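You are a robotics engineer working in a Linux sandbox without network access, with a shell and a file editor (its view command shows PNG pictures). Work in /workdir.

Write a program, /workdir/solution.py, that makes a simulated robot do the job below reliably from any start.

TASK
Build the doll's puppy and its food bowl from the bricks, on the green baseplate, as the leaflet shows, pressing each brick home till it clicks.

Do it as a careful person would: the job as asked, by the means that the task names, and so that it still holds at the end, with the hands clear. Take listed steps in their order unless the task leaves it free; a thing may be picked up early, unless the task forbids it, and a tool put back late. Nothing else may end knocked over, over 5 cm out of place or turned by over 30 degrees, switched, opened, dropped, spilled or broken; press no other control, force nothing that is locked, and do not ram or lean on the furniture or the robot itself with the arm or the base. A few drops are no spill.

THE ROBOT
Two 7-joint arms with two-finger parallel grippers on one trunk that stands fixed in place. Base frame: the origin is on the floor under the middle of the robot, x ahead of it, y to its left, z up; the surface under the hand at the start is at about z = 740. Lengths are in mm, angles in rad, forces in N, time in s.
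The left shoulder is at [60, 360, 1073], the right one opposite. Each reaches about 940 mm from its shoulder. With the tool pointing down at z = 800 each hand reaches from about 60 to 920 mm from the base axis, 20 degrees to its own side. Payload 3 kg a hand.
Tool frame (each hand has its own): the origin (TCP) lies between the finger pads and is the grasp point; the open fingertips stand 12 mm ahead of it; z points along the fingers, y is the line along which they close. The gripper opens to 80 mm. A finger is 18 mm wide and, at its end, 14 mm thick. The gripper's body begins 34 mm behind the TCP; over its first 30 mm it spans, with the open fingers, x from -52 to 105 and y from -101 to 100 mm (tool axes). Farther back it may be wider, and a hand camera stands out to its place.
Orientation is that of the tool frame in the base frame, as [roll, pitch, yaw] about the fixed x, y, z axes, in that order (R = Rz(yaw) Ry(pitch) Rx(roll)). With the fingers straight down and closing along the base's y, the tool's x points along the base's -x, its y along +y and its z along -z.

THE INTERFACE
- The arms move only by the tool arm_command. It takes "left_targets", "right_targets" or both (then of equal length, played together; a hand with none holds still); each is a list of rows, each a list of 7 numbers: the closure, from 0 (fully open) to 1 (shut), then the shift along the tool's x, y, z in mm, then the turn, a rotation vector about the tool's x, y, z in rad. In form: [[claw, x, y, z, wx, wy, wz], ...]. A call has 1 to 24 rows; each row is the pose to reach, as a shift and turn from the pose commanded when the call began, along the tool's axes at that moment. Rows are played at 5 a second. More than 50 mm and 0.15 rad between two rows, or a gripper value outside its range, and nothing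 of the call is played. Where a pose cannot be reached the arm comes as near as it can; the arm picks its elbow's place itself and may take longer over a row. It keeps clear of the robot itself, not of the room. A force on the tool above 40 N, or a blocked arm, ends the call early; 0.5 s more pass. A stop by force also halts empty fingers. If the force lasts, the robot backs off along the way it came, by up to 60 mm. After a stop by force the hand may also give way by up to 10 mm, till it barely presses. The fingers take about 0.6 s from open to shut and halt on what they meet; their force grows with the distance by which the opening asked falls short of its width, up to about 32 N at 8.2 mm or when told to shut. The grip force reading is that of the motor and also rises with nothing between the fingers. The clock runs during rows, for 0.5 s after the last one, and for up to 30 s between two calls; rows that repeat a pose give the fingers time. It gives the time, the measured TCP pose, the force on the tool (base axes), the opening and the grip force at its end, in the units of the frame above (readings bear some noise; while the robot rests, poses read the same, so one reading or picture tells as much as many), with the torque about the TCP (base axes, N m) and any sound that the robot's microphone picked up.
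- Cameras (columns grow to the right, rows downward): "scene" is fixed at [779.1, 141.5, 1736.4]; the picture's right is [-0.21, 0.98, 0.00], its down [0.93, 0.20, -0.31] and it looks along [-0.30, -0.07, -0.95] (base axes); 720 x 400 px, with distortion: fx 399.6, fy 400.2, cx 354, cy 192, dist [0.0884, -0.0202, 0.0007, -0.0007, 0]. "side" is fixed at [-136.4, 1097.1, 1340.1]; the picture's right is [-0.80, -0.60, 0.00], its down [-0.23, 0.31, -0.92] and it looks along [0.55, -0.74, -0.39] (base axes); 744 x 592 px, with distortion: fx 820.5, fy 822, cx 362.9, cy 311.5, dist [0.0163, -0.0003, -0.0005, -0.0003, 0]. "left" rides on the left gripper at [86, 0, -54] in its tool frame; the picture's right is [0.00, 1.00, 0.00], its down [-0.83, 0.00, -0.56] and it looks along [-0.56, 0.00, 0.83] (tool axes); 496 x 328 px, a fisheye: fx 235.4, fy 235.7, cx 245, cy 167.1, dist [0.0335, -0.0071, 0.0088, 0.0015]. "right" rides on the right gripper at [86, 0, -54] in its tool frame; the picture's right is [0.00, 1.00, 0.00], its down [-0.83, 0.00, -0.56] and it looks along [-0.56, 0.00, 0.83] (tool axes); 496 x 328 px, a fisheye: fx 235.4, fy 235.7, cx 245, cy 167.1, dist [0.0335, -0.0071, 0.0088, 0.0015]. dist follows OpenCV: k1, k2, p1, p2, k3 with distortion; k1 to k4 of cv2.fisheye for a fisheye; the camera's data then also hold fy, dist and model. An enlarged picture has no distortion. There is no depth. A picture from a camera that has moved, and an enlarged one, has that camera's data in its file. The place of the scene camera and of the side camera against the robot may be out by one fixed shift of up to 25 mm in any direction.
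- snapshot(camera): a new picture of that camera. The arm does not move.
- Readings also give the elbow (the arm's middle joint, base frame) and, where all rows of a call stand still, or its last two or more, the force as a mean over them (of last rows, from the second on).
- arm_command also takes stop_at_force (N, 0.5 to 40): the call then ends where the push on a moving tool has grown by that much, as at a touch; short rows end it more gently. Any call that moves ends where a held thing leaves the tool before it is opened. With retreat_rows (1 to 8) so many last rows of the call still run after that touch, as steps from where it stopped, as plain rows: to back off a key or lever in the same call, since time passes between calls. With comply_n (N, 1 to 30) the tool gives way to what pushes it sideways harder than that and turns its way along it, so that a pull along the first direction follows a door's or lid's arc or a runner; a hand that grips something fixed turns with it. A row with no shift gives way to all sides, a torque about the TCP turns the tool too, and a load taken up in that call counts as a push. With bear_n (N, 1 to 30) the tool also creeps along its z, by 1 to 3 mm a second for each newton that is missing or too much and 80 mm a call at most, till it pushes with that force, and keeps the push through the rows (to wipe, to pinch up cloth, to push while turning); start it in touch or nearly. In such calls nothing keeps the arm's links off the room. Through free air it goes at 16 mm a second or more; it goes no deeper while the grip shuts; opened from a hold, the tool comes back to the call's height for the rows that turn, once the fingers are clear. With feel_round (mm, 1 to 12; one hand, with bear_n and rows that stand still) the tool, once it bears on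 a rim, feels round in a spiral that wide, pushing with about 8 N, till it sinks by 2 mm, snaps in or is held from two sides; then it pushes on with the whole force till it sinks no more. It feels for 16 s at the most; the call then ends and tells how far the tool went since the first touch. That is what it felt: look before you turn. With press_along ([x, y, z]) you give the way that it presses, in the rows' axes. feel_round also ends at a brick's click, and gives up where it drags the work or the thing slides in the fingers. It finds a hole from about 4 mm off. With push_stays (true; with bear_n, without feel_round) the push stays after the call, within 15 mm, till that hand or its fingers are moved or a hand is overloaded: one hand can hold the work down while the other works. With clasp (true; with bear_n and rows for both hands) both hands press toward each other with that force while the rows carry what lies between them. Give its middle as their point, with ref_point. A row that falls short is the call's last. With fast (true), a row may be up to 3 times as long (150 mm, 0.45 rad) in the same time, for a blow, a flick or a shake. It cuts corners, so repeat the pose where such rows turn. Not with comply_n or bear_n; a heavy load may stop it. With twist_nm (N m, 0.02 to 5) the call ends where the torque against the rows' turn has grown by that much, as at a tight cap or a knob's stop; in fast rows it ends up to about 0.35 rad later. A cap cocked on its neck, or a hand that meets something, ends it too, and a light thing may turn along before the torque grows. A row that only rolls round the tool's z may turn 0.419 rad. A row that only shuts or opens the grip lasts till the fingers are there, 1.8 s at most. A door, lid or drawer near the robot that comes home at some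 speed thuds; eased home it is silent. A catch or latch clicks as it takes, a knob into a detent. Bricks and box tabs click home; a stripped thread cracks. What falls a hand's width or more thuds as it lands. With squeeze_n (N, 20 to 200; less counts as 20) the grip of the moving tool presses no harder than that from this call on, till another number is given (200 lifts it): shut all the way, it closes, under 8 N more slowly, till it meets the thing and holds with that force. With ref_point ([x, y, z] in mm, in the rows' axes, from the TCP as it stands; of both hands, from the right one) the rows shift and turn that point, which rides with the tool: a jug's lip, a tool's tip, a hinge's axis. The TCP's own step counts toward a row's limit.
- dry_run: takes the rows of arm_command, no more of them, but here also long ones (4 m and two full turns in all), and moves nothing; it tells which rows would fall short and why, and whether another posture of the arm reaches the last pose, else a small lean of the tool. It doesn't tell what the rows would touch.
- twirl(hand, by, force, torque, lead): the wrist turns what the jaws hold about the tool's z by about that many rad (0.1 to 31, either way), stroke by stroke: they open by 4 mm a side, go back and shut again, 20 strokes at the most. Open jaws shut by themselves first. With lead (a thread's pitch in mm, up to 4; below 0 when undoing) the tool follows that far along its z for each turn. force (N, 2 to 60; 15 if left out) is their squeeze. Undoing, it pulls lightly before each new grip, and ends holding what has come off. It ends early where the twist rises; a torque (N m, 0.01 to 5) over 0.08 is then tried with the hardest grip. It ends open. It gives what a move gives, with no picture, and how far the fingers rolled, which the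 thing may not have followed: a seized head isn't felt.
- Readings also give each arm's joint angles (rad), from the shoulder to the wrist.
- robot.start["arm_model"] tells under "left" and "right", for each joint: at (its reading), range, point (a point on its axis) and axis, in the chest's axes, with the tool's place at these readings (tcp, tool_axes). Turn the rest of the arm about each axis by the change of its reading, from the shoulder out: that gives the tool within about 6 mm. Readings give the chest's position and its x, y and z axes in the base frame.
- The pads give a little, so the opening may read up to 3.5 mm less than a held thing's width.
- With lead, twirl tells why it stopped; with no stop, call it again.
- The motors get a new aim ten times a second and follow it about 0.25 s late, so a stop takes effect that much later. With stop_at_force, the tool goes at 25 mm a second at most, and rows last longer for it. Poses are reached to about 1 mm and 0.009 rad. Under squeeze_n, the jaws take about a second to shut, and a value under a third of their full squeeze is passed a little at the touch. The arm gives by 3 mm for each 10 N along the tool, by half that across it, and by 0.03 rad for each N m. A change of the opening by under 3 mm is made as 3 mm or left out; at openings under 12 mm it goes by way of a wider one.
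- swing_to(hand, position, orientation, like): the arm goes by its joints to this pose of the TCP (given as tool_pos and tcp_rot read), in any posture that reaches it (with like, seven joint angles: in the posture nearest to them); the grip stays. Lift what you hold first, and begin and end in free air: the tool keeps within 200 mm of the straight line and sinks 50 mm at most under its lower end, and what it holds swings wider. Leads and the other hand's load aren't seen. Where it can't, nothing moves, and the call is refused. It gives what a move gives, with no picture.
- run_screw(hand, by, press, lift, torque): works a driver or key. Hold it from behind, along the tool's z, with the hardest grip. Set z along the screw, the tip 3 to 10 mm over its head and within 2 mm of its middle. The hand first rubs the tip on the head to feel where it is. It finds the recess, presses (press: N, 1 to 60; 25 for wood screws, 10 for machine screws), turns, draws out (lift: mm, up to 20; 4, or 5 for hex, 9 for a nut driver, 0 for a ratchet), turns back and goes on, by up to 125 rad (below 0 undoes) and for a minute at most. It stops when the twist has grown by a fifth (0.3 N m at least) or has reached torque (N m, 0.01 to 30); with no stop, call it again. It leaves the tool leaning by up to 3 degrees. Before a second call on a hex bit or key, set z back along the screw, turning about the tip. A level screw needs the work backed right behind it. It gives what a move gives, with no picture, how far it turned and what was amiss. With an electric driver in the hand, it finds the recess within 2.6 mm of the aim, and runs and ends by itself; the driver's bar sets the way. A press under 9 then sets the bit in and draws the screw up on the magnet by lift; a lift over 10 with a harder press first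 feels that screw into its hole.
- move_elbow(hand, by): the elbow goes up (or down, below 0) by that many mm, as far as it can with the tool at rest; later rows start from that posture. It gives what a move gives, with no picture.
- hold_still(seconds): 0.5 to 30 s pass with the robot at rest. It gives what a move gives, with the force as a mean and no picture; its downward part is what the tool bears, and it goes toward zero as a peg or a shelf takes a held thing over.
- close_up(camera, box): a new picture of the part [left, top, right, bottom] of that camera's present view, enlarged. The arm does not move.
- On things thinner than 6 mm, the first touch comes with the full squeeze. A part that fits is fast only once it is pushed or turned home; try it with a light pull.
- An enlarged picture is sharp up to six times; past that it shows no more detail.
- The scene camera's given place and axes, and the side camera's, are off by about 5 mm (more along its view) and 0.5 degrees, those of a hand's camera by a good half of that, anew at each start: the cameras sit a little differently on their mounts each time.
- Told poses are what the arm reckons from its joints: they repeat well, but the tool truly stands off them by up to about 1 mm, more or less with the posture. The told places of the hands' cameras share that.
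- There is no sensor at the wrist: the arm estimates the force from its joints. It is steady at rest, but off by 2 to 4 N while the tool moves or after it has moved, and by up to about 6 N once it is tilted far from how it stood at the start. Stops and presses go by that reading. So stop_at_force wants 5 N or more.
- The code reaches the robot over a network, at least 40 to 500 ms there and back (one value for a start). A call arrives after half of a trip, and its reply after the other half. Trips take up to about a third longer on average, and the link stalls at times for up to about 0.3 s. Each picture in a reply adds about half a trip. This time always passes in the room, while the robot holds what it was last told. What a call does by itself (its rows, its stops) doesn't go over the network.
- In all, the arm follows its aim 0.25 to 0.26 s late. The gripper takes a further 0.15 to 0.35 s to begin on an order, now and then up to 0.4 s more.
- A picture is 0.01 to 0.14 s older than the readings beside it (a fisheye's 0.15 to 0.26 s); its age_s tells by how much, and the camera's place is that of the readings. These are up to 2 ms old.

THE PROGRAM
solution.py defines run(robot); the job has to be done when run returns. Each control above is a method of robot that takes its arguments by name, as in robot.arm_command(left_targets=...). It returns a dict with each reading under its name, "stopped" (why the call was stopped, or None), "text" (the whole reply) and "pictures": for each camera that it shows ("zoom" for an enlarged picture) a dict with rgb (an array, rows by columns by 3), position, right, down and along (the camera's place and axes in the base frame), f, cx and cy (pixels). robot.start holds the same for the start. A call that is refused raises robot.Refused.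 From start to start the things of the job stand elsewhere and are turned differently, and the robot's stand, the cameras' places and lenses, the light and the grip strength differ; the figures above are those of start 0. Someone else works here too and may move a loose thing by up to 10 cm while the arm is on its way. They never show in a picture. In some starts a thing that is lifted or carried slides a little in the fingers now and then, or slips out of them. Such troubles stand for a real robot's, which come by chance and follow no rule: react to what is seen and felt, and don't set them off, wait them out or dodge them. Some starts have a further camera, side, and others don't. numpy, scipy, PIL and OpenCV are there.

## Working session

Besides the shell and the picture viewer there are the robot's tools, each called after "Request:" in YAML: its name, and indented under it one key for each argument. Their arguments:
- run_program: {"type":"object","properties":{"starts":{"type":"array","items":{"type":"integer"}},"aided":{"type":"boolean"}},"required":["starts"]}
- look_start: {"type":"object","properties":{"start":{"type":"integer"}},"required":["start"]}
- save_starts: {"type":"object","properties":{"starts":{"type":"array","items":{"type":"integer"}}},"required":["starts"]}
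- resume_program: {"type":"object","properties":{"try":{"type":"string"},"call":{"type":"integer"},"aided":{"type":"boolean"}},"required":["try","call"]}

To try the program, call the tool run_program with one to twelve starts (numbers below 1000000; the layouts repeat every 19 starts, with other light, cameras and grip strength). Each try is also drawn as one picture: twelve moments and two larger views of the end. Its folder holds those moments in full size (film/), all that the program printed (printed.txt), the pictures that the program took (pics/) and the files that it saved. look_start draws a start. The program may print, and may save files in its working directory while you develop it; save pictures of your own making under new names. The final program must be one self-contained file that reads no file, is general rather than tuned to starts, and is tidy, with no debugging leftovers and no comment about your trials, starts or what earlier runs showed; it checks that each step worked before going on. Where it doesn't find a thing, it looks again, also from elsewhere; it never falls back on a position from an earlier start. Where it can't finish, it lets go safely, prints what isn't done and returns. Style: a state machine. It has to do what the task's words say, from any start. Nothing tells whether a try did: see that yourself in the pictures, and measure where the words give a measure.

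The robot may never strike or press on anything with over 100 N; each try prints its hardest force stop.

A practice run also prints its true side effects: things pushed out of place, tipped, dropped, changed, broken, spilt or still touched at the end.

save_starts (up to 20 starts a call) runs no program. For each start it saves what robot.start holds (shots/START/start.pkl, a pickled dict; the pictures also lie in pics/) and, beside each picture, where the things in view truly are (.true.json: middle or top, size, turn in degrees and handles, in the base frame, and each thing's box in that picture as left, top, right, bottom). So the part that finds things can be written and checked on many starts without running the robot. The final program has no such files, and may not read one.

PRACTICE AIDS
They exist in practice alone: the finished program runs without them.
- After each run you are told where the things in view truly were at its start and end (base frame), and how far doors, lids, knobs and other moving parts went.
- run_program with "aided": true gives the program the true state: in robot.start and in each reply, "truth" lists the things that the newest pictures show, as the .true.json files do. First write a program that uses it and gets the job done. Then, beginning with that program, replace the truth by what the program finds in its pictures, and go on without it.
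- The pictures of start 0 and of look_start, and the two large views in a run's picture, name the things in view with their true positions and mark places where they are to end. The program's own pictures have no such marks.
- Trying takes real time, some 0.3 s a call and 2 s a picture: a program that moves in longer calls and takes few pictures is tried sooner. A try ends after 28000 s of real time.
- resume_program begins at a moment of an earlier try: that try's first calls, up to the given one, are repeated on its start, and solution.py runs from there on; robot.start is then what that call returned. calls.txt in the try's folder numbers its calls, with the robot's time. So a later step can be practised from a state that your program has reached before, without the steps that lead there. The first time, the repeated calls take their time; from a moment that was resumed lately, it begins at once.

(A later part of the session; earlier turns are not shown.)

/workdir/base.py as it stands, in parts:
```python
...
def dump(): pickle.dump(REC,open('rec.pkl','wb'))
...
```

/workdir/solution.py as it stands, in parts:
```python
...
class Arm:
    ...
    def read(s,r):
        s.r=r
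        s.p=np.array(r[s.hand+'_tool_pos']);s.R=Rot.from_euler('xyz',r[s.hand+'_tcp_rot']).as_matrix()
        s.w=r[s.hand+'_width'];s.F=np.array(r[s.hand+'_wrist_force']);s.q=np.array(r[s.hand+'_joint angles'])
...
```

View /workdir/v/m.png

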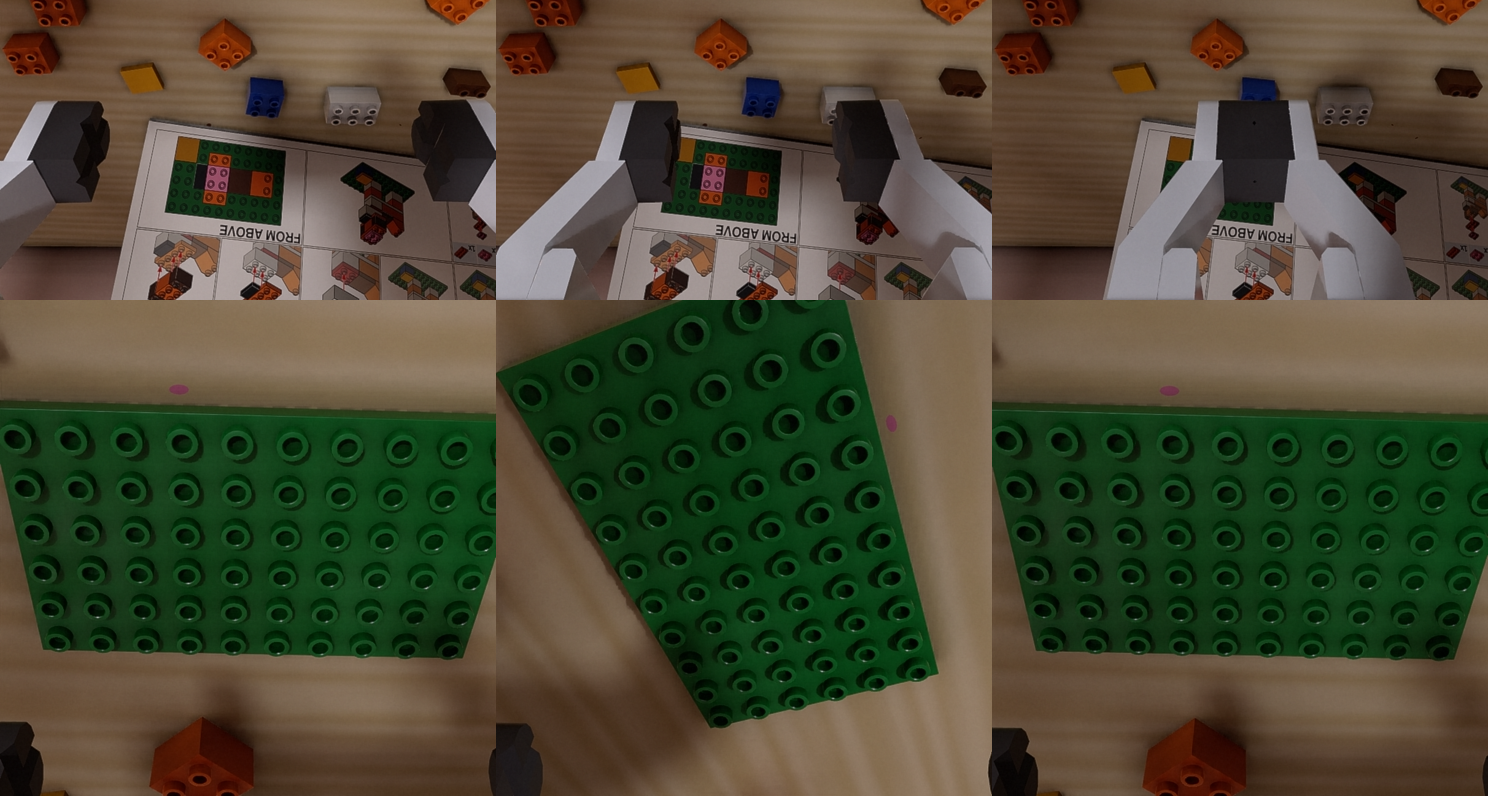

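```bash
cd /workdir
mkdir -p src; cat > src/a_model.py <<'EOF'
"""Builds the doll's puppy and its food bowl from bricks on the green baseplate.

The hand cameras find the pieces by colour and by fitting the edges of their
known shapes.  Every piece is picked, lined up with its seat in one picture that
shows both, pressed until it clicks and then looked at again.  Lengths are in mm,
angles in rad, and a pose is a 4 x 4 matrix in the robot's base frame.
"""
from dataclasses import dataclass, field

import cv2
import numpy as np
from scipy.spatial.transform import Rotation

# ---------------------------------------------------------------- geometry

QUARTER = np.pi / 2
FINGERS_DOWN = np.diag([-1.0, 1.0, -1.0, 1.0])


def shift(x=0.0, y=0.0, z=0.0):
    pose = np.eye(4)
    pose[:3, 3] = x, y, z
    return pose


def turn(x=0.0, y=0.0, z=0.0):
    pose = np.eye(4)
    pose[:3, :3] = Rotation.from_rotvec([x, y, z]).as_matrix()
    return pose


def level(x, y, z, yaw):
    return shift(x, y, z) @ turn(z=yaw)


def inverse(pose):
    back = np.eye(4)
    back[:3, :3] = pose[:3, :3].T
    back[:3, 3] = -pose[:3, :3].T @ pose[:3, 3]
    return back


def apply(pose, points):
    return np.asarray(points, float) @ pose[:3, :3].T + pose[:3, 3]


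def offset(start, end):
    """Shift and rotation vector from one pose to another, in the first one's axes."""
    step = inverse(start) @ end
    return np.r_[step[:3, 3], Rotation.from_matrix(step[:3, :3]).as_rotvec()]


def moved(pose, step):
    return pose @ shift(*step[:3]) @ turn(*step[3:])


def raised(pose, height):
    return shift(z=height) @ pose


def heading(pose):
    return np.arctan2(pose[1, 0], pose[0, 0])


def wrap(angle, period=2 * np.pi):
    return (angle + period / 2) % period - period / 2


def apart(a, b):
    """Horizontal distance between two poses."""
    return float(np.hypot(*(a[:2, 3] - b[:2, 3])))


def block(x, y, z):
    """The bounding planes (normal, distance) of a box with the given ranges."""
    return np.array([[-1, 0, 0, -x[0]], [1, 0, 0, x[1]], [0, -1, 0, -y[0]],
                     [0, 1, 0, y[1]], [0, 0, -1, -z[0]], [0, 0, 1, z[1]]], float)


def sample_lines(lines, spacing):
    """Points along line segments, clear of their ends, with their directions."""
    points, directions = [], []
    for a, b in np.asarray(lines, float):
        length = np.linalg.norm(b - a)
        count = max(2, int(length / spacing))
        points.append(a + np.outer((np.arange(count) + 0.7) / (count + 0.4), b - a))
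        directions.append(np.tile((b - a) / length, (count, 1)))
    return np.vstack(points), np.vstack(directions)


# ---------------------------------------------------------------- the bricks and the leaflet's plan

PITCH, BRICK, PLATE = 16.0, 19.2, 6.4
STUD_HEIGHT, STUD_RADIUS, BORE_RADIUS = 4.3, 4.7, 3.0
PLAY = 0.1
SLOPE_LIP = 3.2


class Shape:
    """A piece's body, studs and edges; the origin is the middle of its underside."""

    def __init__(self, long, wide, height, form="studded"):
        self.half = np.array([long, wide]) * PITCH / 2 - PLAY
        self.height = height
        self.period = 2 * np.pi if form == "sloped" else QUARTER if long == wide else np.pi
        a, b = self.half
        columns = {"studded": long, "sloped": 1, "smooth": 0}[form]
        self.studs = np.array([[(i - (long - 1) / 2) * PITCH, (j - (wide - 1) / 2) * PITCH]
                               for i in range(columns) for j in range(wide)]).reshape(-1, 2)
        self.top = height + (STUD_HEIGHT if columns else 0.0)
        self.planes = block((-a, a), (-b, b), (0, height))
        profile = [(-a, 0), (a, 0), (a, height), (-a, height)]
        if form == "sloped":
            profile[2:3] = [(a, SLOPE_LIP), (0, height)]
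            normal = np.array([height - SLOPE_LIP, 0, a]) / np.hypot(height - SLOPE_LIP, a)
            self.planes = np.vstack([self.planes, np.r_[normal, normal[2] * height]])
        self.corners = np.array([(x, y, z) for x, z in profile for y in (-b, b)])
        lines = [((x, -b, z), (x, b, z)) for x, z in profile]
        lines += [((x, y, z), (x2, y, z2)) for y in (-b, b)
                  for (x, z), (x2, z2) in zip(profile, profile[1:] + profile[:1])]
        points, directions = sample_lines(lines, 1.5)
        angle = np.arange(12) * np.pi / 6 + 0.13
        ring = np.c_[np.cos(angle), np.sin(angle), 0 * angle]
        rims = [ring * radius + [*stud, self.top]
                for stud in self.studs for radius in (STUD_RADIUS, BORE_RADIUS)]
        self.on_stud = np.arange(len(points) + 12 * len(rims)) >= len(points)
        self.points = np.vstack([points, *rims])
        self.directions = np.vstack([directions] + [ring[:, [1, 0, 2]] * [-1, 1, 0]] * len(rims))


@dataclass(frozen=True, eq=False)
class Kind:
    name: str
    colour: str
    shape: Shape


SQUARE_BRICK, SQUARE_PLATE = Shape(2, 2, BRICK), Shape(2, 2, PLATE)
SQUARE_TILE = Shape(2, 2, PLATE, "smooth")
BASEPLATE = Kind("green baseplate", "green", Shape(10, 6, PLATE))
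WHITE_2X2 = Kind("white 2x2 brick", "white", SQUARE_BRICK)
WHITE_2X3 = Kind("white 2x3 brick", "white", Shape(3, 2, BRICK))
WHITE_2X6 = Kind("white 2x6 plate", "white", Shape(6, 2, PLATE))
ORANGE_2X2 = Kind("orange 2x2 brick", "orange", SQUARE_BRICK)
ORANGE_2X4 = Kind("orange 2x4 brick", "orange", Shape(4, 2, BRICK))
ORANGE_PLATE = Kind("orange 2x4 plate", "orange", Shape(4, 2, PLATE))
ORANGE_SLOPE = Kind("orange sloped brick", "orange", Shape(2, 2, BRICK, "sloped"))
BLUE_2X2 = Kind("blue 2x2 brick", "blue", SQUARE_BRICK)
YELLOW_TILE = Kind("yellow 2x2 tile", "yellow", SQUARE_TILE)
BROWN_TILE = Kind("brown 2x2 tile", "brown", SQUARE_TILE)
BROWN_1X2 = Kind("brown 1x2 brick", "brown", Shape(2, 1, BRICK))
BLACK_TILE = Kind("black 1x2 tile", "black", Shape(2, 1, PLATE, "smooth"))
RED_PLATE = Kind("red 2x2 plate", "red", SQUARE_PLATE)
PINK_PLATE = Kind("pink 2x2 plate", "pink", SQUARE_PLATE)


@dataclass(frozen=True, eq=False)
class Seat:
    """Where a piece belongs on the baseplate; its height is counted in plates."""
    step: int
    kind: Kind
    x: float
    y: float
    plates: int
    crosswise: bool = False

    @property
    def pose(self):
        return level(self.x, self.y, self.plates * PLATE, QUARTER * self.crosswise)


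# The puppy looks along the baseplate's +x, with the bowl at its right.
PLAN = [
    Seat(2, WHITE_2X2, -48, 0, 1), Seat(2, WHITE_2X2, 16, 0, 1),
    Seat(3, ORANGE_2X2, -48, 0, 4), Seat(3, ORANGE_2X2, 16, 0, 4),
    Seat(4, BLUE_2X2, 64, -32, 1), Seat(4, YELLOW_TILE, 64, -32, 4),
    Seat(5, WHITE_2X6, -16, 0, 7),
    Seat(6, ORANGE_2X4, -32, 0, 8), Seat(6, WHITE_2X2, 16, 0, 8),
    Seat(7, BROWN_TILE, -16, 0, 11), Seat(7, RED_PLATE, 16, 0, 11),
    Seat(7, ORANGE_SLOPE, -48, 0, 11),
    Seat(8, WHITE_2X3, 24, 0, 12),
    Seat(9, BLACK_TILE, 40, 0, 15, True), Seat(9, ORANGE_PLATE, 16, 0, 15, True),
    Seat(10, ORANGE_2X2, 16, 0, 16), Seat(10, BROWN_1X2, 16, 24, 16),
    Seat(10, BROWN_1X2, 16, -24, 16),
    Seat(11, ORANGE_PLATE, 16, 0, 19, True), Seat(11, PINK_PLATE, 16, 0, 20),
]
KINDS = [BASEPLATE, *dict.fromkeys(seat.kind for seat in PLAN)]

# ---------------------------------------------------------------- the gripper, in its tool frame

TIP = 12.0
PAD_HALF, PAD_THICKNESS, PAD_ROOT = 9.0, 8.5, -6.0


def gripper_blocks(opening):
    """The gripper as boxes, each given by its x, y and z ranges."""
    inner = opening / 2
    finger = [((-9.2, 9.2), (inner, inner + 14.5), (PAD_ROOT, TIP)),
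              ((-10, 10), (inner + 9, inner + 21), (-13, -4)),
              ((-10.5, 10.5), (inner + 14, inner + 26.5), (-35, -13))]
    mirrored = [(x, (-y[1], -y[0]), z) for x, y, z in finger]
    return finger + mirrored + [((-22, 22), (-101, 101), (-60, -34))]


EOF
cat > src/b_vision.py <<'EOF'
# ---------------------------------------------------------------- fitting edges in pictures

BINS = 12


class View:
    """A picture without distortion, with its camera's pose (x right, y down, z ahead)."""

    def __init__(self, rgb, pose, focal, centre):
        self.rgb, self.pose, self.focal, self.centre = rgb, pose, focal, np.asarray(centre, float)
        self.eye = pose[:3, 3]
        self._slopes, self._votes = {}, {}

    def project(self, points):
        local = apply(inverse(self.pose), points)
        return self.centre + self.focal * local[..., :2] / np.maximum(local[..., 2:], 1.0)

    def on_plane(self, pixels, z):
        pixels = np.asarray(pixels, float)
        rays = np.concatenate([(pixels - self.centre) / self.focal, np.ones_like(pixels[..., :1])], -1)
        rays = rays @ self.pose[:3, :3].T
        return self.eye + rays * (z - self.eye[2]) / rays[..., 2:]

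    def contains(self, pixels, margin=3):
        size = np.array(self.rgb.shape[1::-1])
        return np.all((pixels >= margin) & (pixels < size - margin), axis=-1)

    def scale(self, point):
        """Pixels per mm at a point."""
        return self.focal / ((point - self.eye) @ self.pose[:3, 2])

    def slopes(self, blur):
        """The colour gradients and the strength that sets an edge apart from the grain."""
        if blur not in self._slopes:
            tone = np.log(cv2.GaussianBlur(self.rgb.astype(np.float32), (0, 0), blur) + 24.0)
            across = cv2.Sobel(tone, cv2.CV_32F, 1, 0, scale=blur / 8)
            down = cv2.Sobel(tone, cv2.CV_32F, 0, 1, scale=blur / 8)
            grain = np.median(np.sqrt((across[::3, ::3] ** 2 + down[::3, ::3] ** 2).sum(-1)))
            self._slopes[blur] = across, down, 0.012 + 1.5 * float(grain)
        return self._slopes[blur]

    def votes(self, blur):
        """For each edge direction, how much each pixel looks like such an edge (0 to 1)."""
        if blur not in self._votes:
            across, down, grain = self.slopes(blur)
            xx, xy, yy = ((a * b).sum(-1) for a, b in ((across, across), (across, down), (down, down)))
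            maps = []
            for angle in np.arange(BINS) * np.pi / BINS:
                c, s = np.float32(np.cos(angle)), np.float32(np.sin(angle))
                normal = np.maximum(c * c * xx + 2 * c * s * xy + s * s * yy, 0)
                maps.append(normal / (normal + 4 * np.maximum(xx + yy - normal, 0) + grain ** 2))
            self._votes[blur] = np.stack(maps)
        return self._votes[blur]


def shaded_by_solid(planes, eye, points):
    """Which points a convex solid hides from the eye."""
    start = planes[:, :3] @ eye - planes[:, 3] + 0.08
    rate = (points - eye) @ planes[:, :3].T
    cross = -start / np.where(np.abs(rate) < 1e-9, 1e-9, rate)
    enter = np.where(rate < 0, cross, 0).max(1)
    leave = np.where(rate >= 0, cross, 1).min(1)
    return enter < np.minimum(leave, 1)


def shaded_by_piece(shape, pose, eye, points):
    back = inverse(pose)
    eye, points = apply(back, eye), apply(back, points)
    hidden = shaded_by_solid(shape.planes, eye, points)
    if len(shape.studs) and eye[2] > shape.top:
        low, high = shape.studs.min(0), shape.studs.max(0)
        for z in np.linspace(shape.height, shape.top, 3):
            below = points[:, 2] < min(z + 0.01, shape.top - 0.1)
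            part = (z - eye[2]) / np.minimum(points[:, 2:] - eye[2], -1e-6)
            at = eye[:2] + part * (points[:, :2] - eye[:2])
            stud = np.clip(low + np.round((at - low) / PITCH) * PITCH, low, high)
            hidden |= below & (np.linalg.norm(at - stud, axis=1) < STUD_RADIUS + 0.3)
    return hidden


@dataclass
class Edges:
    """Edge samples of a rigid body, in its own frame."""
    points: np.ndarray
    directions: np.ndarray
    on_stud: np.ndarray

    def __len__(self):
        return len(self.points)

    def __getitem__(self, pick):
        return Edges(self.points[pick], self.directions[pick], self.on_stud[pick])

    def in_picture(self, view, pose):
        """Pixels, unit normals, and the pixels' derivatives by the body's six motions."""
        to_camera = inverse(view.pose) @ pose
        local = apply(to_camera, self.points)
        depth = np.maximum(local[:, 2], 1.0)
        flat = local[:, :2] / depth[:, None]
        axes = to_camera[:3, :3]
        by_shift = (axes[:2] - flat[:, :, None] * axes[2]) * (view.focal / depth)[:, None, None]
        by_turn = np.cross(self.points[:, None, :], by_shift)
        along = np.einsum("nij,nj->ni", by_shift, self.directions)
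        normals = along[:, ::-1] * [1, -1] / (np.linalg.norm(along, axis=1, keepdims=True) + 1e-9)
        return view.centre + view.focal * flat, normals, np.concatenate([by_shift, by_turn], 2)


def visible_edges(view, parts, pose, others=(), gripper=None):
    """The edges that a view shows of a body made of parts: (shape, pose in the body).

    Other pieces (shape, pose) and the gripper (pose, opening) may hide some of them.
    """
    edges = Edges(np.vstack([apply(at, shape.points) for shape, at in parts]),
                  np.vstack([shape.directions @ at[:3, :3].T for shape, at in parts]),
                  np.concatenate([shape.on_stud for shape, _ in parts]))
    edges = edges[view.contains(view.project(apply(pose, edges.points)))]
    for shape, at in [(shape, pose @ at) for shape, at in parts] + list(others):
        edges = edges[~shaded_by_piece(shape, at, view.eye, apply(pose, edges.points))]
    if gripper is not None:
        back = inverse(gripper[0])
        for ranges in gripper_blocks(gripper[1]):
            planes = block(*ranges) + [0, 0, 0, 0.5]
            edges = edges[~shaded_by_solid(planes, apply(back, view.eye),
                                           apply(back @ pose, edges.points))]
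    return edges


def edge_votes(view, pixels, normals, blur):
    """The picture's support for edges at the given pixels; any leading axes are kept."""
    votes = view.votes(blur)
    bins = np.round(np.arctan2(normals[:, 1], normals[:, 0]) * BINS / np.pi).astype(int) % BINS
    column = np.clip(np.rint(pixels[..., 0]).astype(np.int32), 0, votes.shape[2] - 1)
    row = np.clip(np.rint(pixels[..., 1]).astype(np.int32), 0, votes.shape[1] - 1)
    return votes[bins, row, column]


def blur_for(pixels):
    return min((1.0, 1.5, 2.2, 3.2, 4.5), key=lambda blur: abs(blur - pixels))


def search_pose(view, edges, pose, reach, spacing=0.7, most=260):
    """The best supported pose on a grid; reach gives the range of each of the six motions."""
    edges = edges[np.unique(np.linspace(0, len(edges) - 1, most).astype(int))]
    scale = view.scale(apply(pose, edges.points.mean(0)))
    lever = np.sqrt((edges.points ** 2).sum(1).mean())
    steps = np.r_[[spacing] * 3, [1.3 * spacing / lever] * 3]
    axes = [np.arange(-np.ceil(r / s), np.ceil(r / s) + 1) * s for r, s in zip(reach, steps)]
    shifts = np.stack(np.meshgrid(*axes[:3]), -1).reshape(-1, 3)
    best, best_score = pose, -np.inf
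    for angles in np.stack(np.meshgrid(*axes[3:]), -1).reshape(-1, 3):
        turned = pose @ turn(*angles)
        _, normals, _ = edges.in_picture(view, turned)
        points = apply(turned, edges.points) + (shifts @ pose[:3, :3].T)[:, None]
        score = edge_votes(view, view.project(points), normals, blur_for(0.45 * spacing * scale)).mean(1)
        if score.max() > best_score:
            best, best_score = pose @ shift(*shifts[score.argmax()]) @ turn(*angles), score.max()
    return best


def nearest_edges(view, pixels, normals, window, blur):
    """How far along its normal each sample lies from the picture's edge, and that edge's weight."""
    across, down, grain = view.slopes(blur)
    reach = np.linspace(-window, window, 2 * int(np.ceil(window / 0.6)) + 1)
    at = (pixels[:, None] + reach[:, None] * normals[:, None]).astype(np.float32)
    gx, gy = (cv2.remap(image, at[..., 0], at[..., 1], cv2.INTER_LINEAR) for image in (across, down))
    nx, ny = normals[:, 0, None, None], normals[:, 1, None, None]
    strength = ((gx * nx + gy * ny) ** 2).sum(-1)
    quality = strength / (strength + 4 * ((gx * ny - gy * nx) ** 2).sum(-1) + grain ** 2)
    strength = np.sqrt(strength)
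    peak = (strength[:, 1:-1] >= strength[:, :-2]) & (strength[:, 1:-1] > strength[:, 2:])
    merit = peak * (quality * strength ** 0.3 * np.exp(-(reach / window) ** 2))[:, 1:-1]
    rows, index = np.arange(len(pixels)), merit.argmax(1) + 1
    before, top, after = (strength[rows, index + k] for k in (-1, 0, 1))
    between = np.clip(0.5 * (after - before) / (2 * top - before - after + 1e-9), -0.5, 0.5)
    return reach[index] + between * (reach[1] - reach[0]), quality[rows, index] * peak.any(1)


def refine_pose(sightings, pose, prior, spread, window=1.0):
    """Least-squares pose from (view, edges) pairs, held to a prior pose by the given spread."""
    stiffness = np.diag(1.0 / np.square(spread))
    for width in window * np.array([1.0, 1.0, 0.7, 0.7, 0.5, 0.5]):
        matrix, pull = stiffness.copy(), stiffness @ offset(pose, prior)
        for view, edges in sightings:
            scale = view.scale(apply(pose, edges.points.mean(0)))
            pixels, normals, motion = edges.in_picture(view, pose)
            reach = max(width * scale, 1.8)
            error, weight = nearest_edges(view, pixels, normals, reach, blur_for(0.15 * scale))
            rows = np.einsum("ni,nij->nj", normals, motion)
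            weight = weight / (1 + (error / (0.4 * reach)) ** 2) / (0.6 * scale) ** 2
            matrix += rows.T @ (rows * weight[:, None])
            pull += rows.T @ (error * weight)
        pose = moved(pose, np.linalg.solve(matrix, pull))
    return pose


def support(view, edges, pose):
    """How well the picture bears out the edges at this pose, from 0 to 1."""
    if len(edges) < 8:
        return 0.0
    scale = view.scale(apply(pose, edges.points.mean(0)))
    pixels, normals, _ = edges.in_picture(view, pose)
    near = max(0.3 * scale, 0.8)
    error, weight = nearest_edges(view, pixels, normals, 2 * near, blur_for(0.15 * scale))
    return float(np.mean(weight * np.exp(-0.5 * (error / near) ** 2)))


def pad_edges(opening):
    """The edges of the black finger pads that a hand's camera sees."""
    lines = []
    for side in (-1, 1):
        inner, outer = side * (opening / 2 + 2.5), side * (opening / 2 + PAD_THICKNESS)
        lines += [((PAD_HALF, outer, TIP), (PAD_HALF, outer, PAD_ROOT)),
                  ((PAD_HALF, inner, TIP), (PAD_HALF, outer, TIP)),
                  ((PAD_HALF, inner, PAD_ROOT), (PAD_HALF, outer, PAD_ROOT)),
                  ((-PAD_HALF, inner, PAD_ROOT), (-PAD_HALF, outer, PAD_ROOT))]
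    points, directions = sample_lines(lines, 0.5)
    return Edges(points, directions, np.zeros(len(points), bool))


EOF
cat > dv.py <<'EOF'
import pickle,time,sys,glob
exec(''.join(open(f).read() for f in sorted(glob.glob('/workdir/src/[a-y]_*.py'))))
np.set_printoptions(precision=2,suppress=True,linewidth=200)
def campose(p):
    T=np.eye(4);M=np.stack([p['right'],p['down'],p['along']],1);U,_,V=np.linalg.svd(M);T[:3,:3]=U@V;T[:3,3]=p['position'];return T
def mkview(p,corr=np.eye(4)): return View(p['rgb'],campose(p)@corr,p['f'],(p['cx'],p['cy']))
def tool(r):
    T=np.eye(4);T[:3,:3]=r['R'];T[:3,3]=r['p'];return T
def draw(view,items,k=2,gain=1.3):
    im=cv2.convertScaleAbs(cv2.resize(view.rgb,None,fx=k,fy=k,interpolation=cv2.INTER_CUBIC),alpha=gain)
    for n,(e,pose) in enumerate(items):
        for u in view.project(apply(pose,e.points)):
            cv2.circle(im,tuple(int(round(((x+.5)*k-.5)*16)) for x in u),14,[(0,255,255),(255,0,255),(0,255,0),(255,255,0)][n%4],-1,cv2.LINE_AA,4)
    return im
def save(ims,cols,name='m'):
    h=max(i.shape[0] for i in ims);w=max(i.shape[1] for i in ims)
    o=np.zeros((h*((len(ims)+cols-1)//cols),w*cols,3),np.uint8)
    for n,i in enumerate(ims): o[h*(n//cols):h*(n//cols)+i.shape[0],w*(n%cols):w*(n%cols)+i.shape[1]]=i
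    cv2.imwrite(f'/workdir/v/{name}.png',o[...,::-1])
EOF
cat > d4.py <<'EOF'
from dv import *
R=pickle.load(open('runs/004_start0/rec.pkl','rb'))
ims=[]
for k,kind,c,yaw in((0,WHITE_2X2,(554,225),-82),(1,WHITE_2X2,(554,225),-82),(8,ORANGE_2X2,(575,158),146),(9,ORANGE_2X2,(575,158),146)):
    r=R[k];v=mkview(r['pic']);p0=level(*c,740,np.radians(yaw));t=time.time()
    e=visible_edges(v,[(kind.shape,np.eye(4))],p0,gripper=(tool(r),r['w']))
    p=search_pose(v,e,p0,[6,6,0,0,0,.05])
    for it in range(2):
        e=visible_edges(v,[(kind.shape,np.eye(4))],p,gripper=(tool(r),r['w']))
        p=refine_pose([(v,e)],p,p0,[10,10,5,.01,.01,1])
    print(k,p[:3,3],np.degrees(heading(p)),offset(p0,p)[3:]*1000,support(v,e,p),support(v,e,p0),time.time()-t)
    px,n,m=e.in_picture(v,p);sc=v.scale(p[:3,3]);err,w=nearest_edges(v,px,n,.7*sc,1.)
    rad=np.linalg.norm(np.abs(e.points[:,:2])-8,axis=1)
    out=np.zeros((len(e),3));out[:,:2]=(e.points[:,:2]-8*np.sign(e.points[:,:2]))/rad[:,None]
    g=np.einsum('ni,nij,nj->n',n,m[:,:,:3],out)
    for r0 in(STUD_RADIUS,BORE_RADIUS):
        s=e.on_stud&(np.abs(rad-r0)<.01)&(w>.5);print('   r',r0+np.median(err[s]/g[s]),s.sum())
    ims.append(draw(v,[(e,p)],1.5))
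save(ims,2)
EOF
python3 d4.py
```

```text
0 [553.93 229.28 739.38] -81.21403346758002 [ 3.26 -1.2  13.72] 0.913934374585375 0.2551664743124093 0.06612658500671387
   r 4.6891589825285935 45
   r 2.906506670064325 48
1 [554.55 229.38 739.96] -81.28134450861127 [-1.32  0.27 12.54] 0.80359765459079 0.12336407139377344 0.056050777435302734
   r 4.669345546657968 34
   r 2.8673924016030976 48
8 [577.66 160.86 739.2 ] 145.69043622531134 [-1.4  -0.36 -5.4 ] 0.8954254646819888 0.2951452263722191 0.04934072494506836
   r 4.66769023998137 41
   r 2.9263319952891127 48
9 [577.66 160.75 739.94] 145.92302529637283 [-0.54  1.18 -1.34] 0.8241985829506557 0.19166099164632328 0.04775857925415039
   r 4.674160208180516 38
   r 2.8611629606665163 48
```

View /workdir/v/m.png

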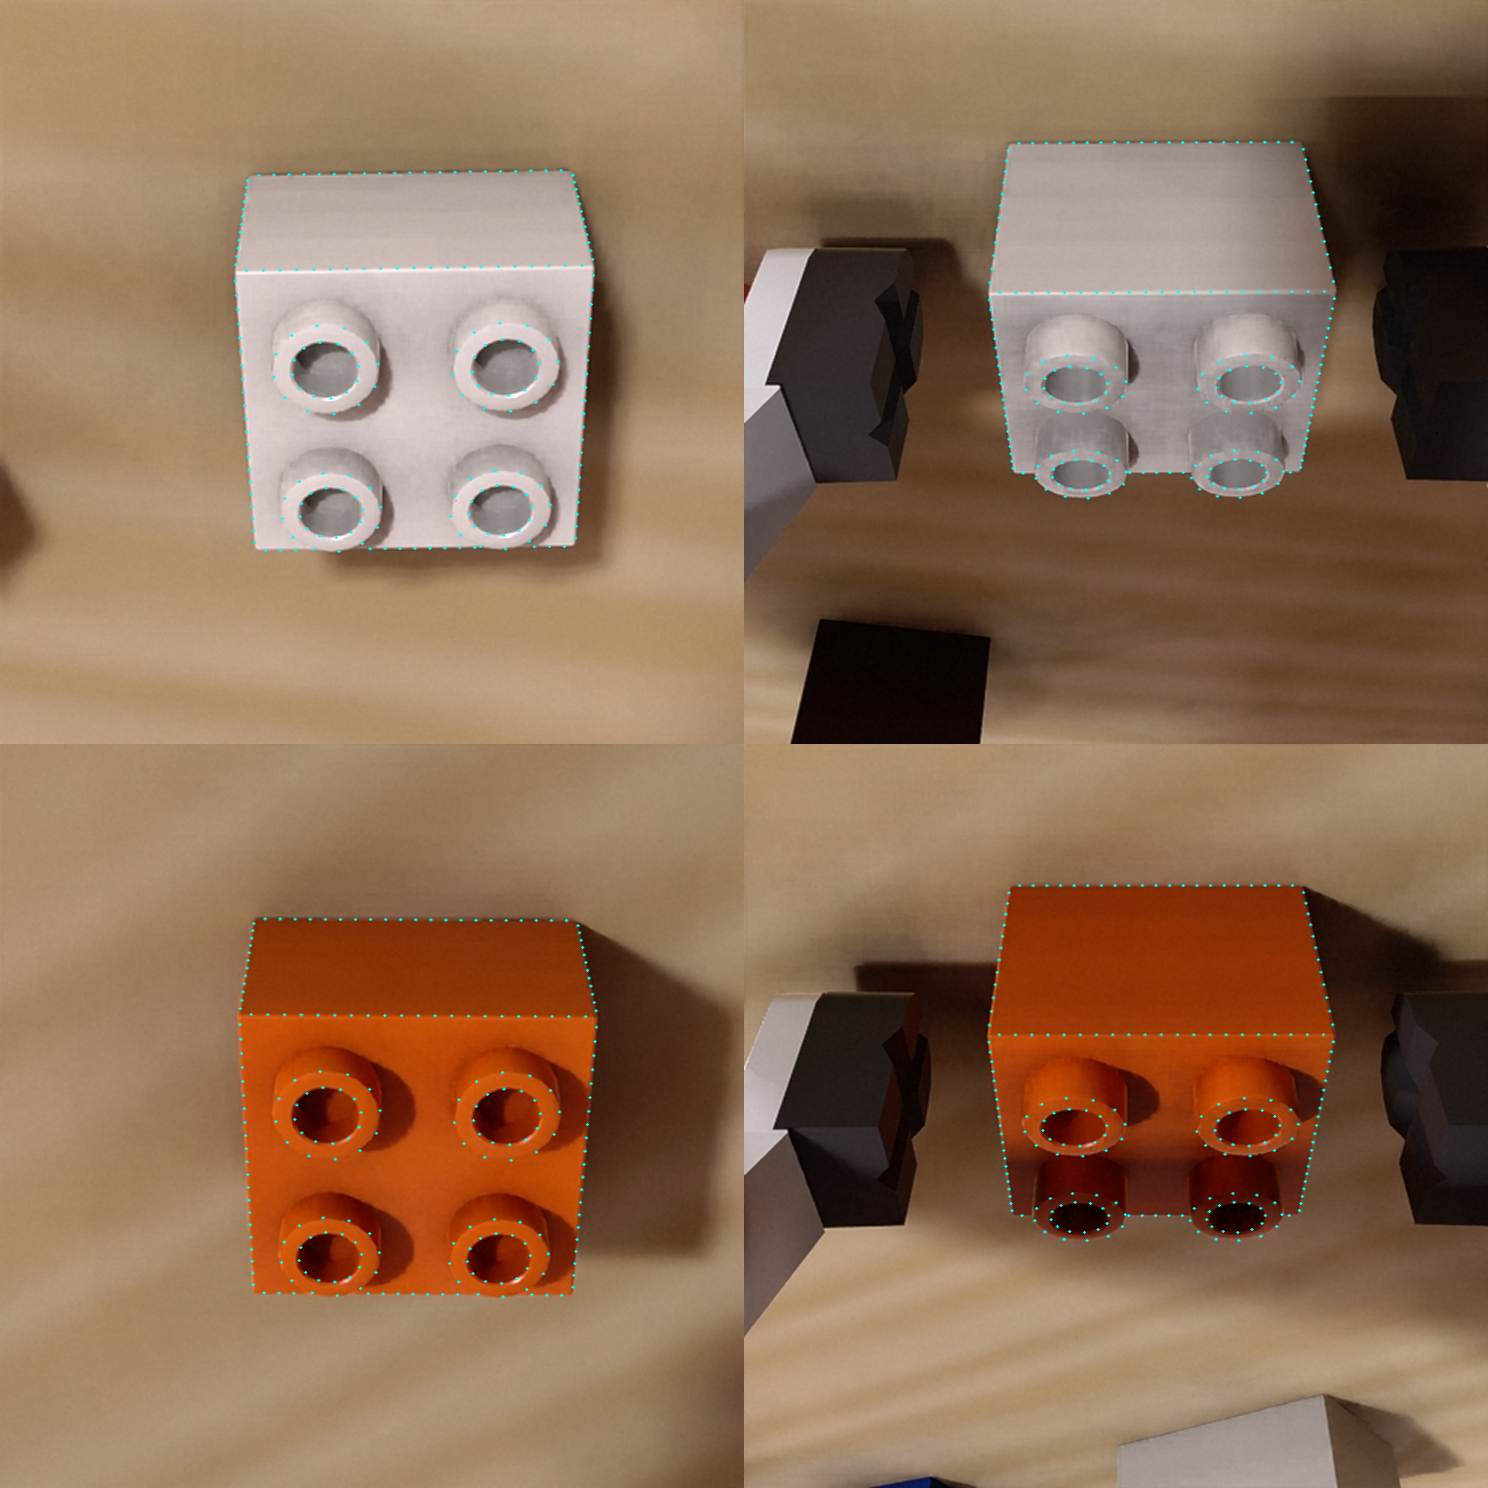

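```bash
cd /workdir; sed -i 's/4.3, 4.7, 3.0/4.3, 4.7, 2.9/' src/a_model.py; cat > d5.py <<'EOF'
from dv import *
from scipy.optimize import least_squares
ims=[]
for s in(0,2,8,18):
  R=pickle.load(open(f'runs/006_start{s}/rec.pkl','rb'))
  for h in('left','right'):
    C=[r for r in R if r['tag']=='calib' and r['hand']==h];F=[r for r in R if r['tag']=='fingers' and r['hand']==h]
    if not C: continue
    b=[t for t in C[0]['truth'] if 'green' in t['name']][0];p0=level(*b['centre'][:2],740,np.radians(b['yaw']))
    obs=[]
    for r in C:
        v=mkview(r['pic']);e=visible_edges(v,[(BASEPLATE.shape,np.eye(4))],p0,gripper=(tool(r),r['w']))
        p=search_pose(v,e,p0,[6,6,3,0,0,.03],1.0)
        for it in range(2):
            e=visible_edges(v,[(BASEPLATE.shape,np.eye(4))],p,gripper=(tool(r),r['w']))
            p=refine_pose([(v,e)],p,p0,[10,10,10,1,1,1])
        obs.append((v.pose,inverse(v.pose)@p,support(v,e,p)))
    def res(x):
        X=moved(np.eye(4),x[:6]);B=moved(p0,[x[6],x[7],0,0,0,x[8]])
        return np.concatenate([offset(B,c@X@o)*[1,1,1,300,300,300] for c,o,_ in obs])
    sol=least_squares(res,np.zeros(9));X=moved(np.eye(4),sol.x[:6])
    r=F[0];M=inverse(tool(r))@campose(r['pic'])
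    print(s,h,'sup',np.array([o[2] for o in obs]),'cam err in tool',(M@X)[:3,3]-M[:3,3],'rot',M[:3,:3]@sol.x[3:6]*1000,'rms %.2f'%np.sqrt(np.mean(sol.fun**2)),'B',sol.x[6:8],'mount',M[:3,3])
    sg=[]
    for r in F:
        v=View(r['pic']['rgb'],M@X,r['pic']['f'],(r['pic']['cx'],r['pic']['cy']));sg.append((v,pad_edges(r['w'])))
    p=search_pose(*sg[1],np.eye(4),[2,2,2,0,0,0],.5)
    p=refine_pose(sg,p,np.eye(4),[5,5,5,.001,.001,.001])
    print('      pads',p[:3,3],[round(support(*x,p),2) for x in sg])
    if len(ims)<3: ims+= [draw(v,[(e,p)],3,1.8)[540:1000] for v,e in sg]
save(ims,1)
EOF
python3 d5.py
```

```text
0 left sup [0.76 0.77 0.76 0.77] cam err in tool [-1.67 20.02  0.3 ] rot [ -1.21  -3.84 214.16] rms 0.28 B [0.23 0.73] mount [ 86.29   0.75 -54.08]
      pads [-0.28 -1.92  1.76] [0.15, 0.27, 0.07]
0 right sup [0.63 0.68 0.62 0.31] cam err in tool [ -2.06 -24.35  -3.87] rot [  -2.46   -6.84 -213.74] rms 1.23 B [-10.47   8.17] mount [ 86.13   0.75 -53.53]
      pads [2.47 1.87 0.62] [0.04, 0.29, 0.09]
2 left sup [0.78 0.8  0.78 0.79] cam err in tool [-2.8   0.27  2.98] rot [-2.77  0.41 -8.14] rms 0.36 B [0.   1.19] mount [ 85.62   0.39 -54.  ]
      pads [ 0.17  0.19 -0.61] [0.53, 0.47, 0.29]
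2 right sup [0.79 0.8  0.78 0.83] cam err in tool [ -9.35 -41.69  -0.26] rot [  -4.49   -1.29 -392.58] rms 0.46 B [0.11 0.43] mount [ 85.53   0.27 -53.6 ]
      pads [ 1.39 -0.35  1.87] [0.09, 0.22, 0.06]
8 left sup [0.3  0.71 0.38 0.29] cam err in tool [-162.14   94.65    3.57] rot [  -6.62   -6.5  2064.06] rms 2.05 B [ 0.49 -0.38] mount [ 86.6   -0.28 -54.4 ]
      pads [-1.8  -0.16  1.38] [0.05, 0.16, 0.04]
18 left sup [0.66 0.68 0.66 0.61] cam err in tool [ 1.93 -1.93 -2.33] rot [  0.47   2.08 -23.77] rms 0.37 B [ 1.17 -0.1 ] mount [ 86.31  -0.67 -54.62]
      pads [ 1.59 -0.8  -0.2 ] [0.48, 0.35, 0.35]
```

View /workdir/v/m.png

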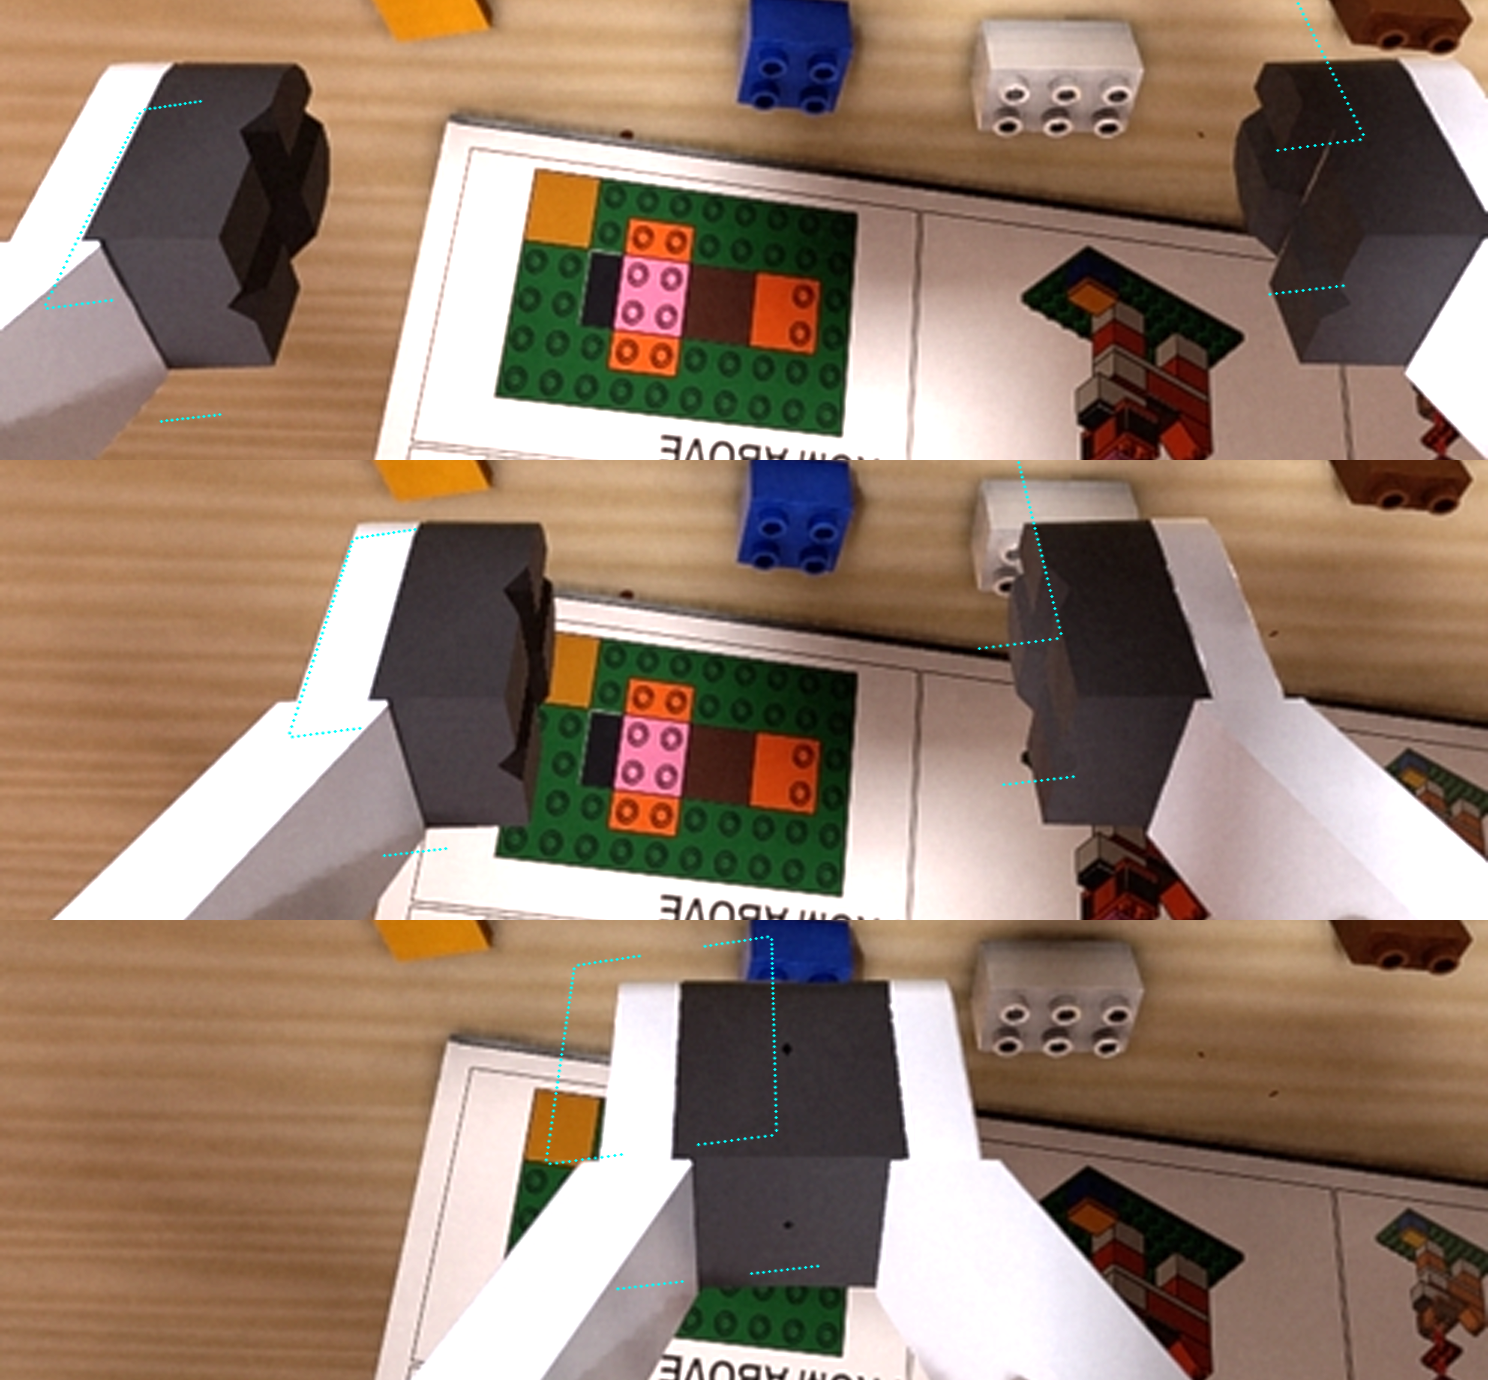

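```bash
cd /workdir; cat > d6.py <<'EOF'
from dv import *
from scipy.optimize import least_squares
R=pickle.load(open('runs/004_start0/rec.pkl','rb'))
M0=None
for r in R[:16]:
    M=inverse(tool(r))@campose(r['pic'])
    if M0 is None: M0=M
    print(r['tag'],M[:3,3],1000*Rotation.from_matrix(M[:3,:3]@M0[:3,:3].T).as_rotvec())
for s in(0,2,8,18):
  R=pickle.load(open(f'runs/006_start{s}/rec.pkl','rb'))
  for h in('left','right'):
    Ms=[inverse(tool(r))@campose(r['pic']) for r in R if r.get('hand')==h]
    A=np.array([np.r_[M[:3,3],1000*Rotation.from_matrix(M[:3,:3]@M0[:3,:3].T).as_rotvec()] for M in Ms])
    print(s,h,A.mean(0),A.std(0))
print(M0)
EOF
python3 d6.py
```

```text
above [ 86.21   0.76 -54.24] [0. 0. 0.]
around [ 86.09   0.7  -54.37] [ 1.11  0.7  -0.05]
shut [ 86.1    0.6  -54.37] [ 1.11  0.7  -0.05]
held [ 86.24   0.45 -54.4 ] [ 2.22  0.   -0.58]
hover [ 86.46  -0.23 -54.3 ] [-1.11  0.64 -1.26]
touch [ 86.88  -0.14 -54.13] [-0.81 -0.24 -0.74]
pressed [ 86.66  -0.16 -54.3 ] [-0.21  0.34 -0.96]
done [ 87.15   0.26 -54.4 ] [ 0.28 -0.1  -1.3 ]
above [ 86.51   0.38 -54.4 ] [-0.35  0.51  1.72]
around [ 86.82   0.31 -54.16] [ 0.73 -0.85 -1.  ]
shut [ 86.57   0.42 -54.35] [ 1.79  0.35 -1.35]
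held [ 86.45   0.61 -54.48] [ 1.33 -0.04  0.77]
hover [ 86.88   0.33 -54.31] [-0.21  0.98 -0.09]
pressed [ 86.44  -0.41 -54.48] [-0.31  1.46 -2.21]
done [ 86.13  -0.02 -54.47] [-1.18  0.74  0.35]
above [ 87.26   0.46 -54.74] [ 0.35 -1.05  0.26]
0 left [ 86.34   0.43 -54.22   0.87  -0.12  -0.99] [0.2  0.19 0.23 1.44 1.75 1.27]
0 right [ 86.36   0.78 -53.64   2.16   0.53  -0.88] [0.22 0.53 0.52 0.61 2.09 1.65]
2 left [ 85.83   0.14 -54.35  -0.58   1.16   0.11] [0.36 0.33 0.42 0.57 3.02 1.14]
2 right [ 85.66   0.17 -53.23  -1.03   0.95   0.03] [0.51 0.24 0.53 0.31 1.17 0.75]
8 left [ 86.58  -0.21 -54.57   0.09   2.3   -0.28] [0.21 0.15 0.22 0.76 1.32 0.48]
8 right [ 86.43  -0.25 -53.31   0.49   1.57  -0.46] [0.16 0.25 0.33 0.46 1.57 0.84]
18 left [ 86.16  -0.74 -54.38   0.06   2.25  -0.22] [0.44 0.13 0.38 1.55 2.59 1.7 ]
18 right [ 86.03  -0.65 -53.5    0.99   3.64  -0.32] [0.18 0.18 0.14 0.09 1.62 0.76]
[[  0.    -0.83  -0.56  86.21]
 [  1.    -0.     0.     0.76]
 [ -0.    -0.56   0.83 -54.24]
 [  0.     0.     0.     1.  ]]
```

```bash
cd /workdir; cat > d5.py <<'EOF'
from dv import *
from scipy.optimize import least_squares
ims=[]
MN=np.eye(4);a=np.radians(34.3);MN[:3,:3]=np.array([[0,1,0],[-np.cos(a),0,-np.sin(a)],[-np.sin(a),0,np.cos(a)]]).T;MN[:3,3]=86.3,0,-54
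for s in(0,2,8,18):
  R=pickle.load(open(f'runs/006_start{s}/rec.pkl','rb'))
  for h in('left','right'):
    C=[r for r in R if r['tag']=='calib' and r['hand']==h];F=[r for r in R if r['tag']=='fingers' and r['hand']==h]
    if not C: continue
    b=[t for t in C[0]['truth'] if 'green' in t['name']][0];p0=level(*b['centre'][:2],740,np.radians(b['yaw']))
    obs=[]
    for r in C:
        v=mkview(r['pic']);e=visible_edges(v,[(BASEPLATE.shape,np.eye(4))],p0,gripper=(tool(r),r['w']))
        p=search_pose(v,e,p0,[8,8,5,0,0,.03],1.0)
        for it in range(3):
            e=visible_edges(v,[(BASEPLATE.shape,np.eye(4))],p,gripper=(tool(r),r['w']))
            p=refine_pose([(v,e)],p,p0,[10,10,10,1,1,1])
        obs.append((v.pose,inverse(v.pose)@p,support(v,e,p),tool(r)@MN))
    for k in(0,3):
      def res(x):
        X=moved(np.eye(4),x[:6]);B=moved(p0,[x[6],x[7],0,0,0,x[8]])
        return np.concatenate([offset(B,o[k]@X@o[1])*[1,1,1,300,300,300] for o in obs]+[x[3:6]*50,x[8:]*30])
      sol=least_squares(res,np.zeros(9));X=moved(np.eye(4),sol.x[:6]);M=MN
      rr=sol.fun[:24].reshape(4,6)
      print(s,h,k,'sup',np.array([o[2] for o in obs]),'cam err in tool',(M@X)[:3,3]-M[:3,3],'rot',M[:3,:3]@sol.x[3:6]*1000,'rms',np.sqrt(np.mean(rr**2,0)),'B',sol.x[6:8])
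    sg=[]
    for r in F:
        v=View(r['pic']['rgb'],M@X,r['pic']['f'],(r['pic']['cx'],r['pic']['cy']));sg.append((v,pad_edges(r['w'])))
    if s==2: ims+= [draw(v,[(e,np.eye(4))],3,1.8)[540:1000] for v,e in sg[:2]]
    pickle.dump(sg,open(f'/tmp/sg{s}{h}.pkl','wb'))
save(ims,1)
EOF
python3 d5.py
```

```text
0 left 0 sup [0.76 0.77 0.76 0.77] cam err in tool [ 0.09 -3.35  0.32] rot [-1.46 -3.88  3.04] rms [0.09 0.08 0.2  0.4  0.34 0.51] B [0.03 0.83]
0 left 3 sup [0.76 0.77 0.76 0.77] cam err in tool [ 0.31 -3.14 -0.03] rot [-0.55 -3.42  2.34] rms [0.17 0.1  0.08 0.35 0.31 0.28] B [0.29 0.51]
0 right 0 sup [0.63 0.68 0.62 0.55] cam err in tool [ 1.17 -1.82 -5.59] rot [-1.64 -2.04  0.71] rms [0.29 0.24 0.26 0.46 0.45 0.51] B [-0.43  0.57]
0 right 3 sup [0.63 0.68 0.62 0.55] cam err in tool [ 1.35 -1.54 -5.33] rot [-0.99 -1.88  0.15] rms [0.19 0.24 0.2  0.34 0.33 0.4 ] B [-0.23  0.17]
2 left 0 sup [0.78 0.8  0.78 0.79] cam err in tool [-2.8   0.84  2.98] rot [-2.74  0.41 -2.87] rms [0.25 0.38 0.43 0.39 0.42 0.24] B [0.01 1.19]
2 left 3 sup [0.78 0.8  0.78 0.79] cam err in tool [-2.67  0.88  2.54] rot [-3.51  2.14 -3.21] rms [0.08 0.15 0.56 0.31 0.37 0.31] B [0.35 0.32]
2 right 0 sup [0.79 0.8  0.78 0.83] cam err in tool [-1.07  0.07 -0.38] rot [-4.78 -1.05 -3.14] rms [0.26 0.18 0.47 0.39 0.46 0.9 ] B [0.02 0.04]
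2 right 3 sup [0.79 0.8  0.78 0.83] cam err in tool [-1.09  0.19 -0.05] rot [-6.03  0.59 -3.45] rms [0.1  0.14 0.41 0.45 0.47 1.04] B [ 0.19 -0.63]
8 left 0 sup [0.8  0.77 0.8  0.76] cam err in tool [-6.48  1.66  5.88] rot [-3.77  8.01  0.56] rms [0.45 0.6  0.9  0.76 0.84 0.52] B [-0.14 -0.17]
8 left 3 sup [0.8  0.77 0.8  0.76] cam err in tool [-6.41  1.63  5.58] rot [-3.92  9.92  0.46] rms [0.5  0.6  1.07 0.66 0.86 0.52] B [-0.31 -0.44]
18 left 0 sup [0.66 0.68 0.66 0.62] cam err in tool [ 1.95  0.56 -2.33] rot [ 0.42  2.15 -1.73] rms [0.12 0.08 0.09 0.57 0.66 0.22] B [ 1.17 -0.11]
18 left 3 sup [0.66 0.68 0.66 0.62] cam err in tool [ 1.72  0.44 -2.74] rot [ 0.96  4.44 -2.42] rms [0.17 0.16 0.24 0.52 0.49 0.29] B [ 0.69 -0.32]
```

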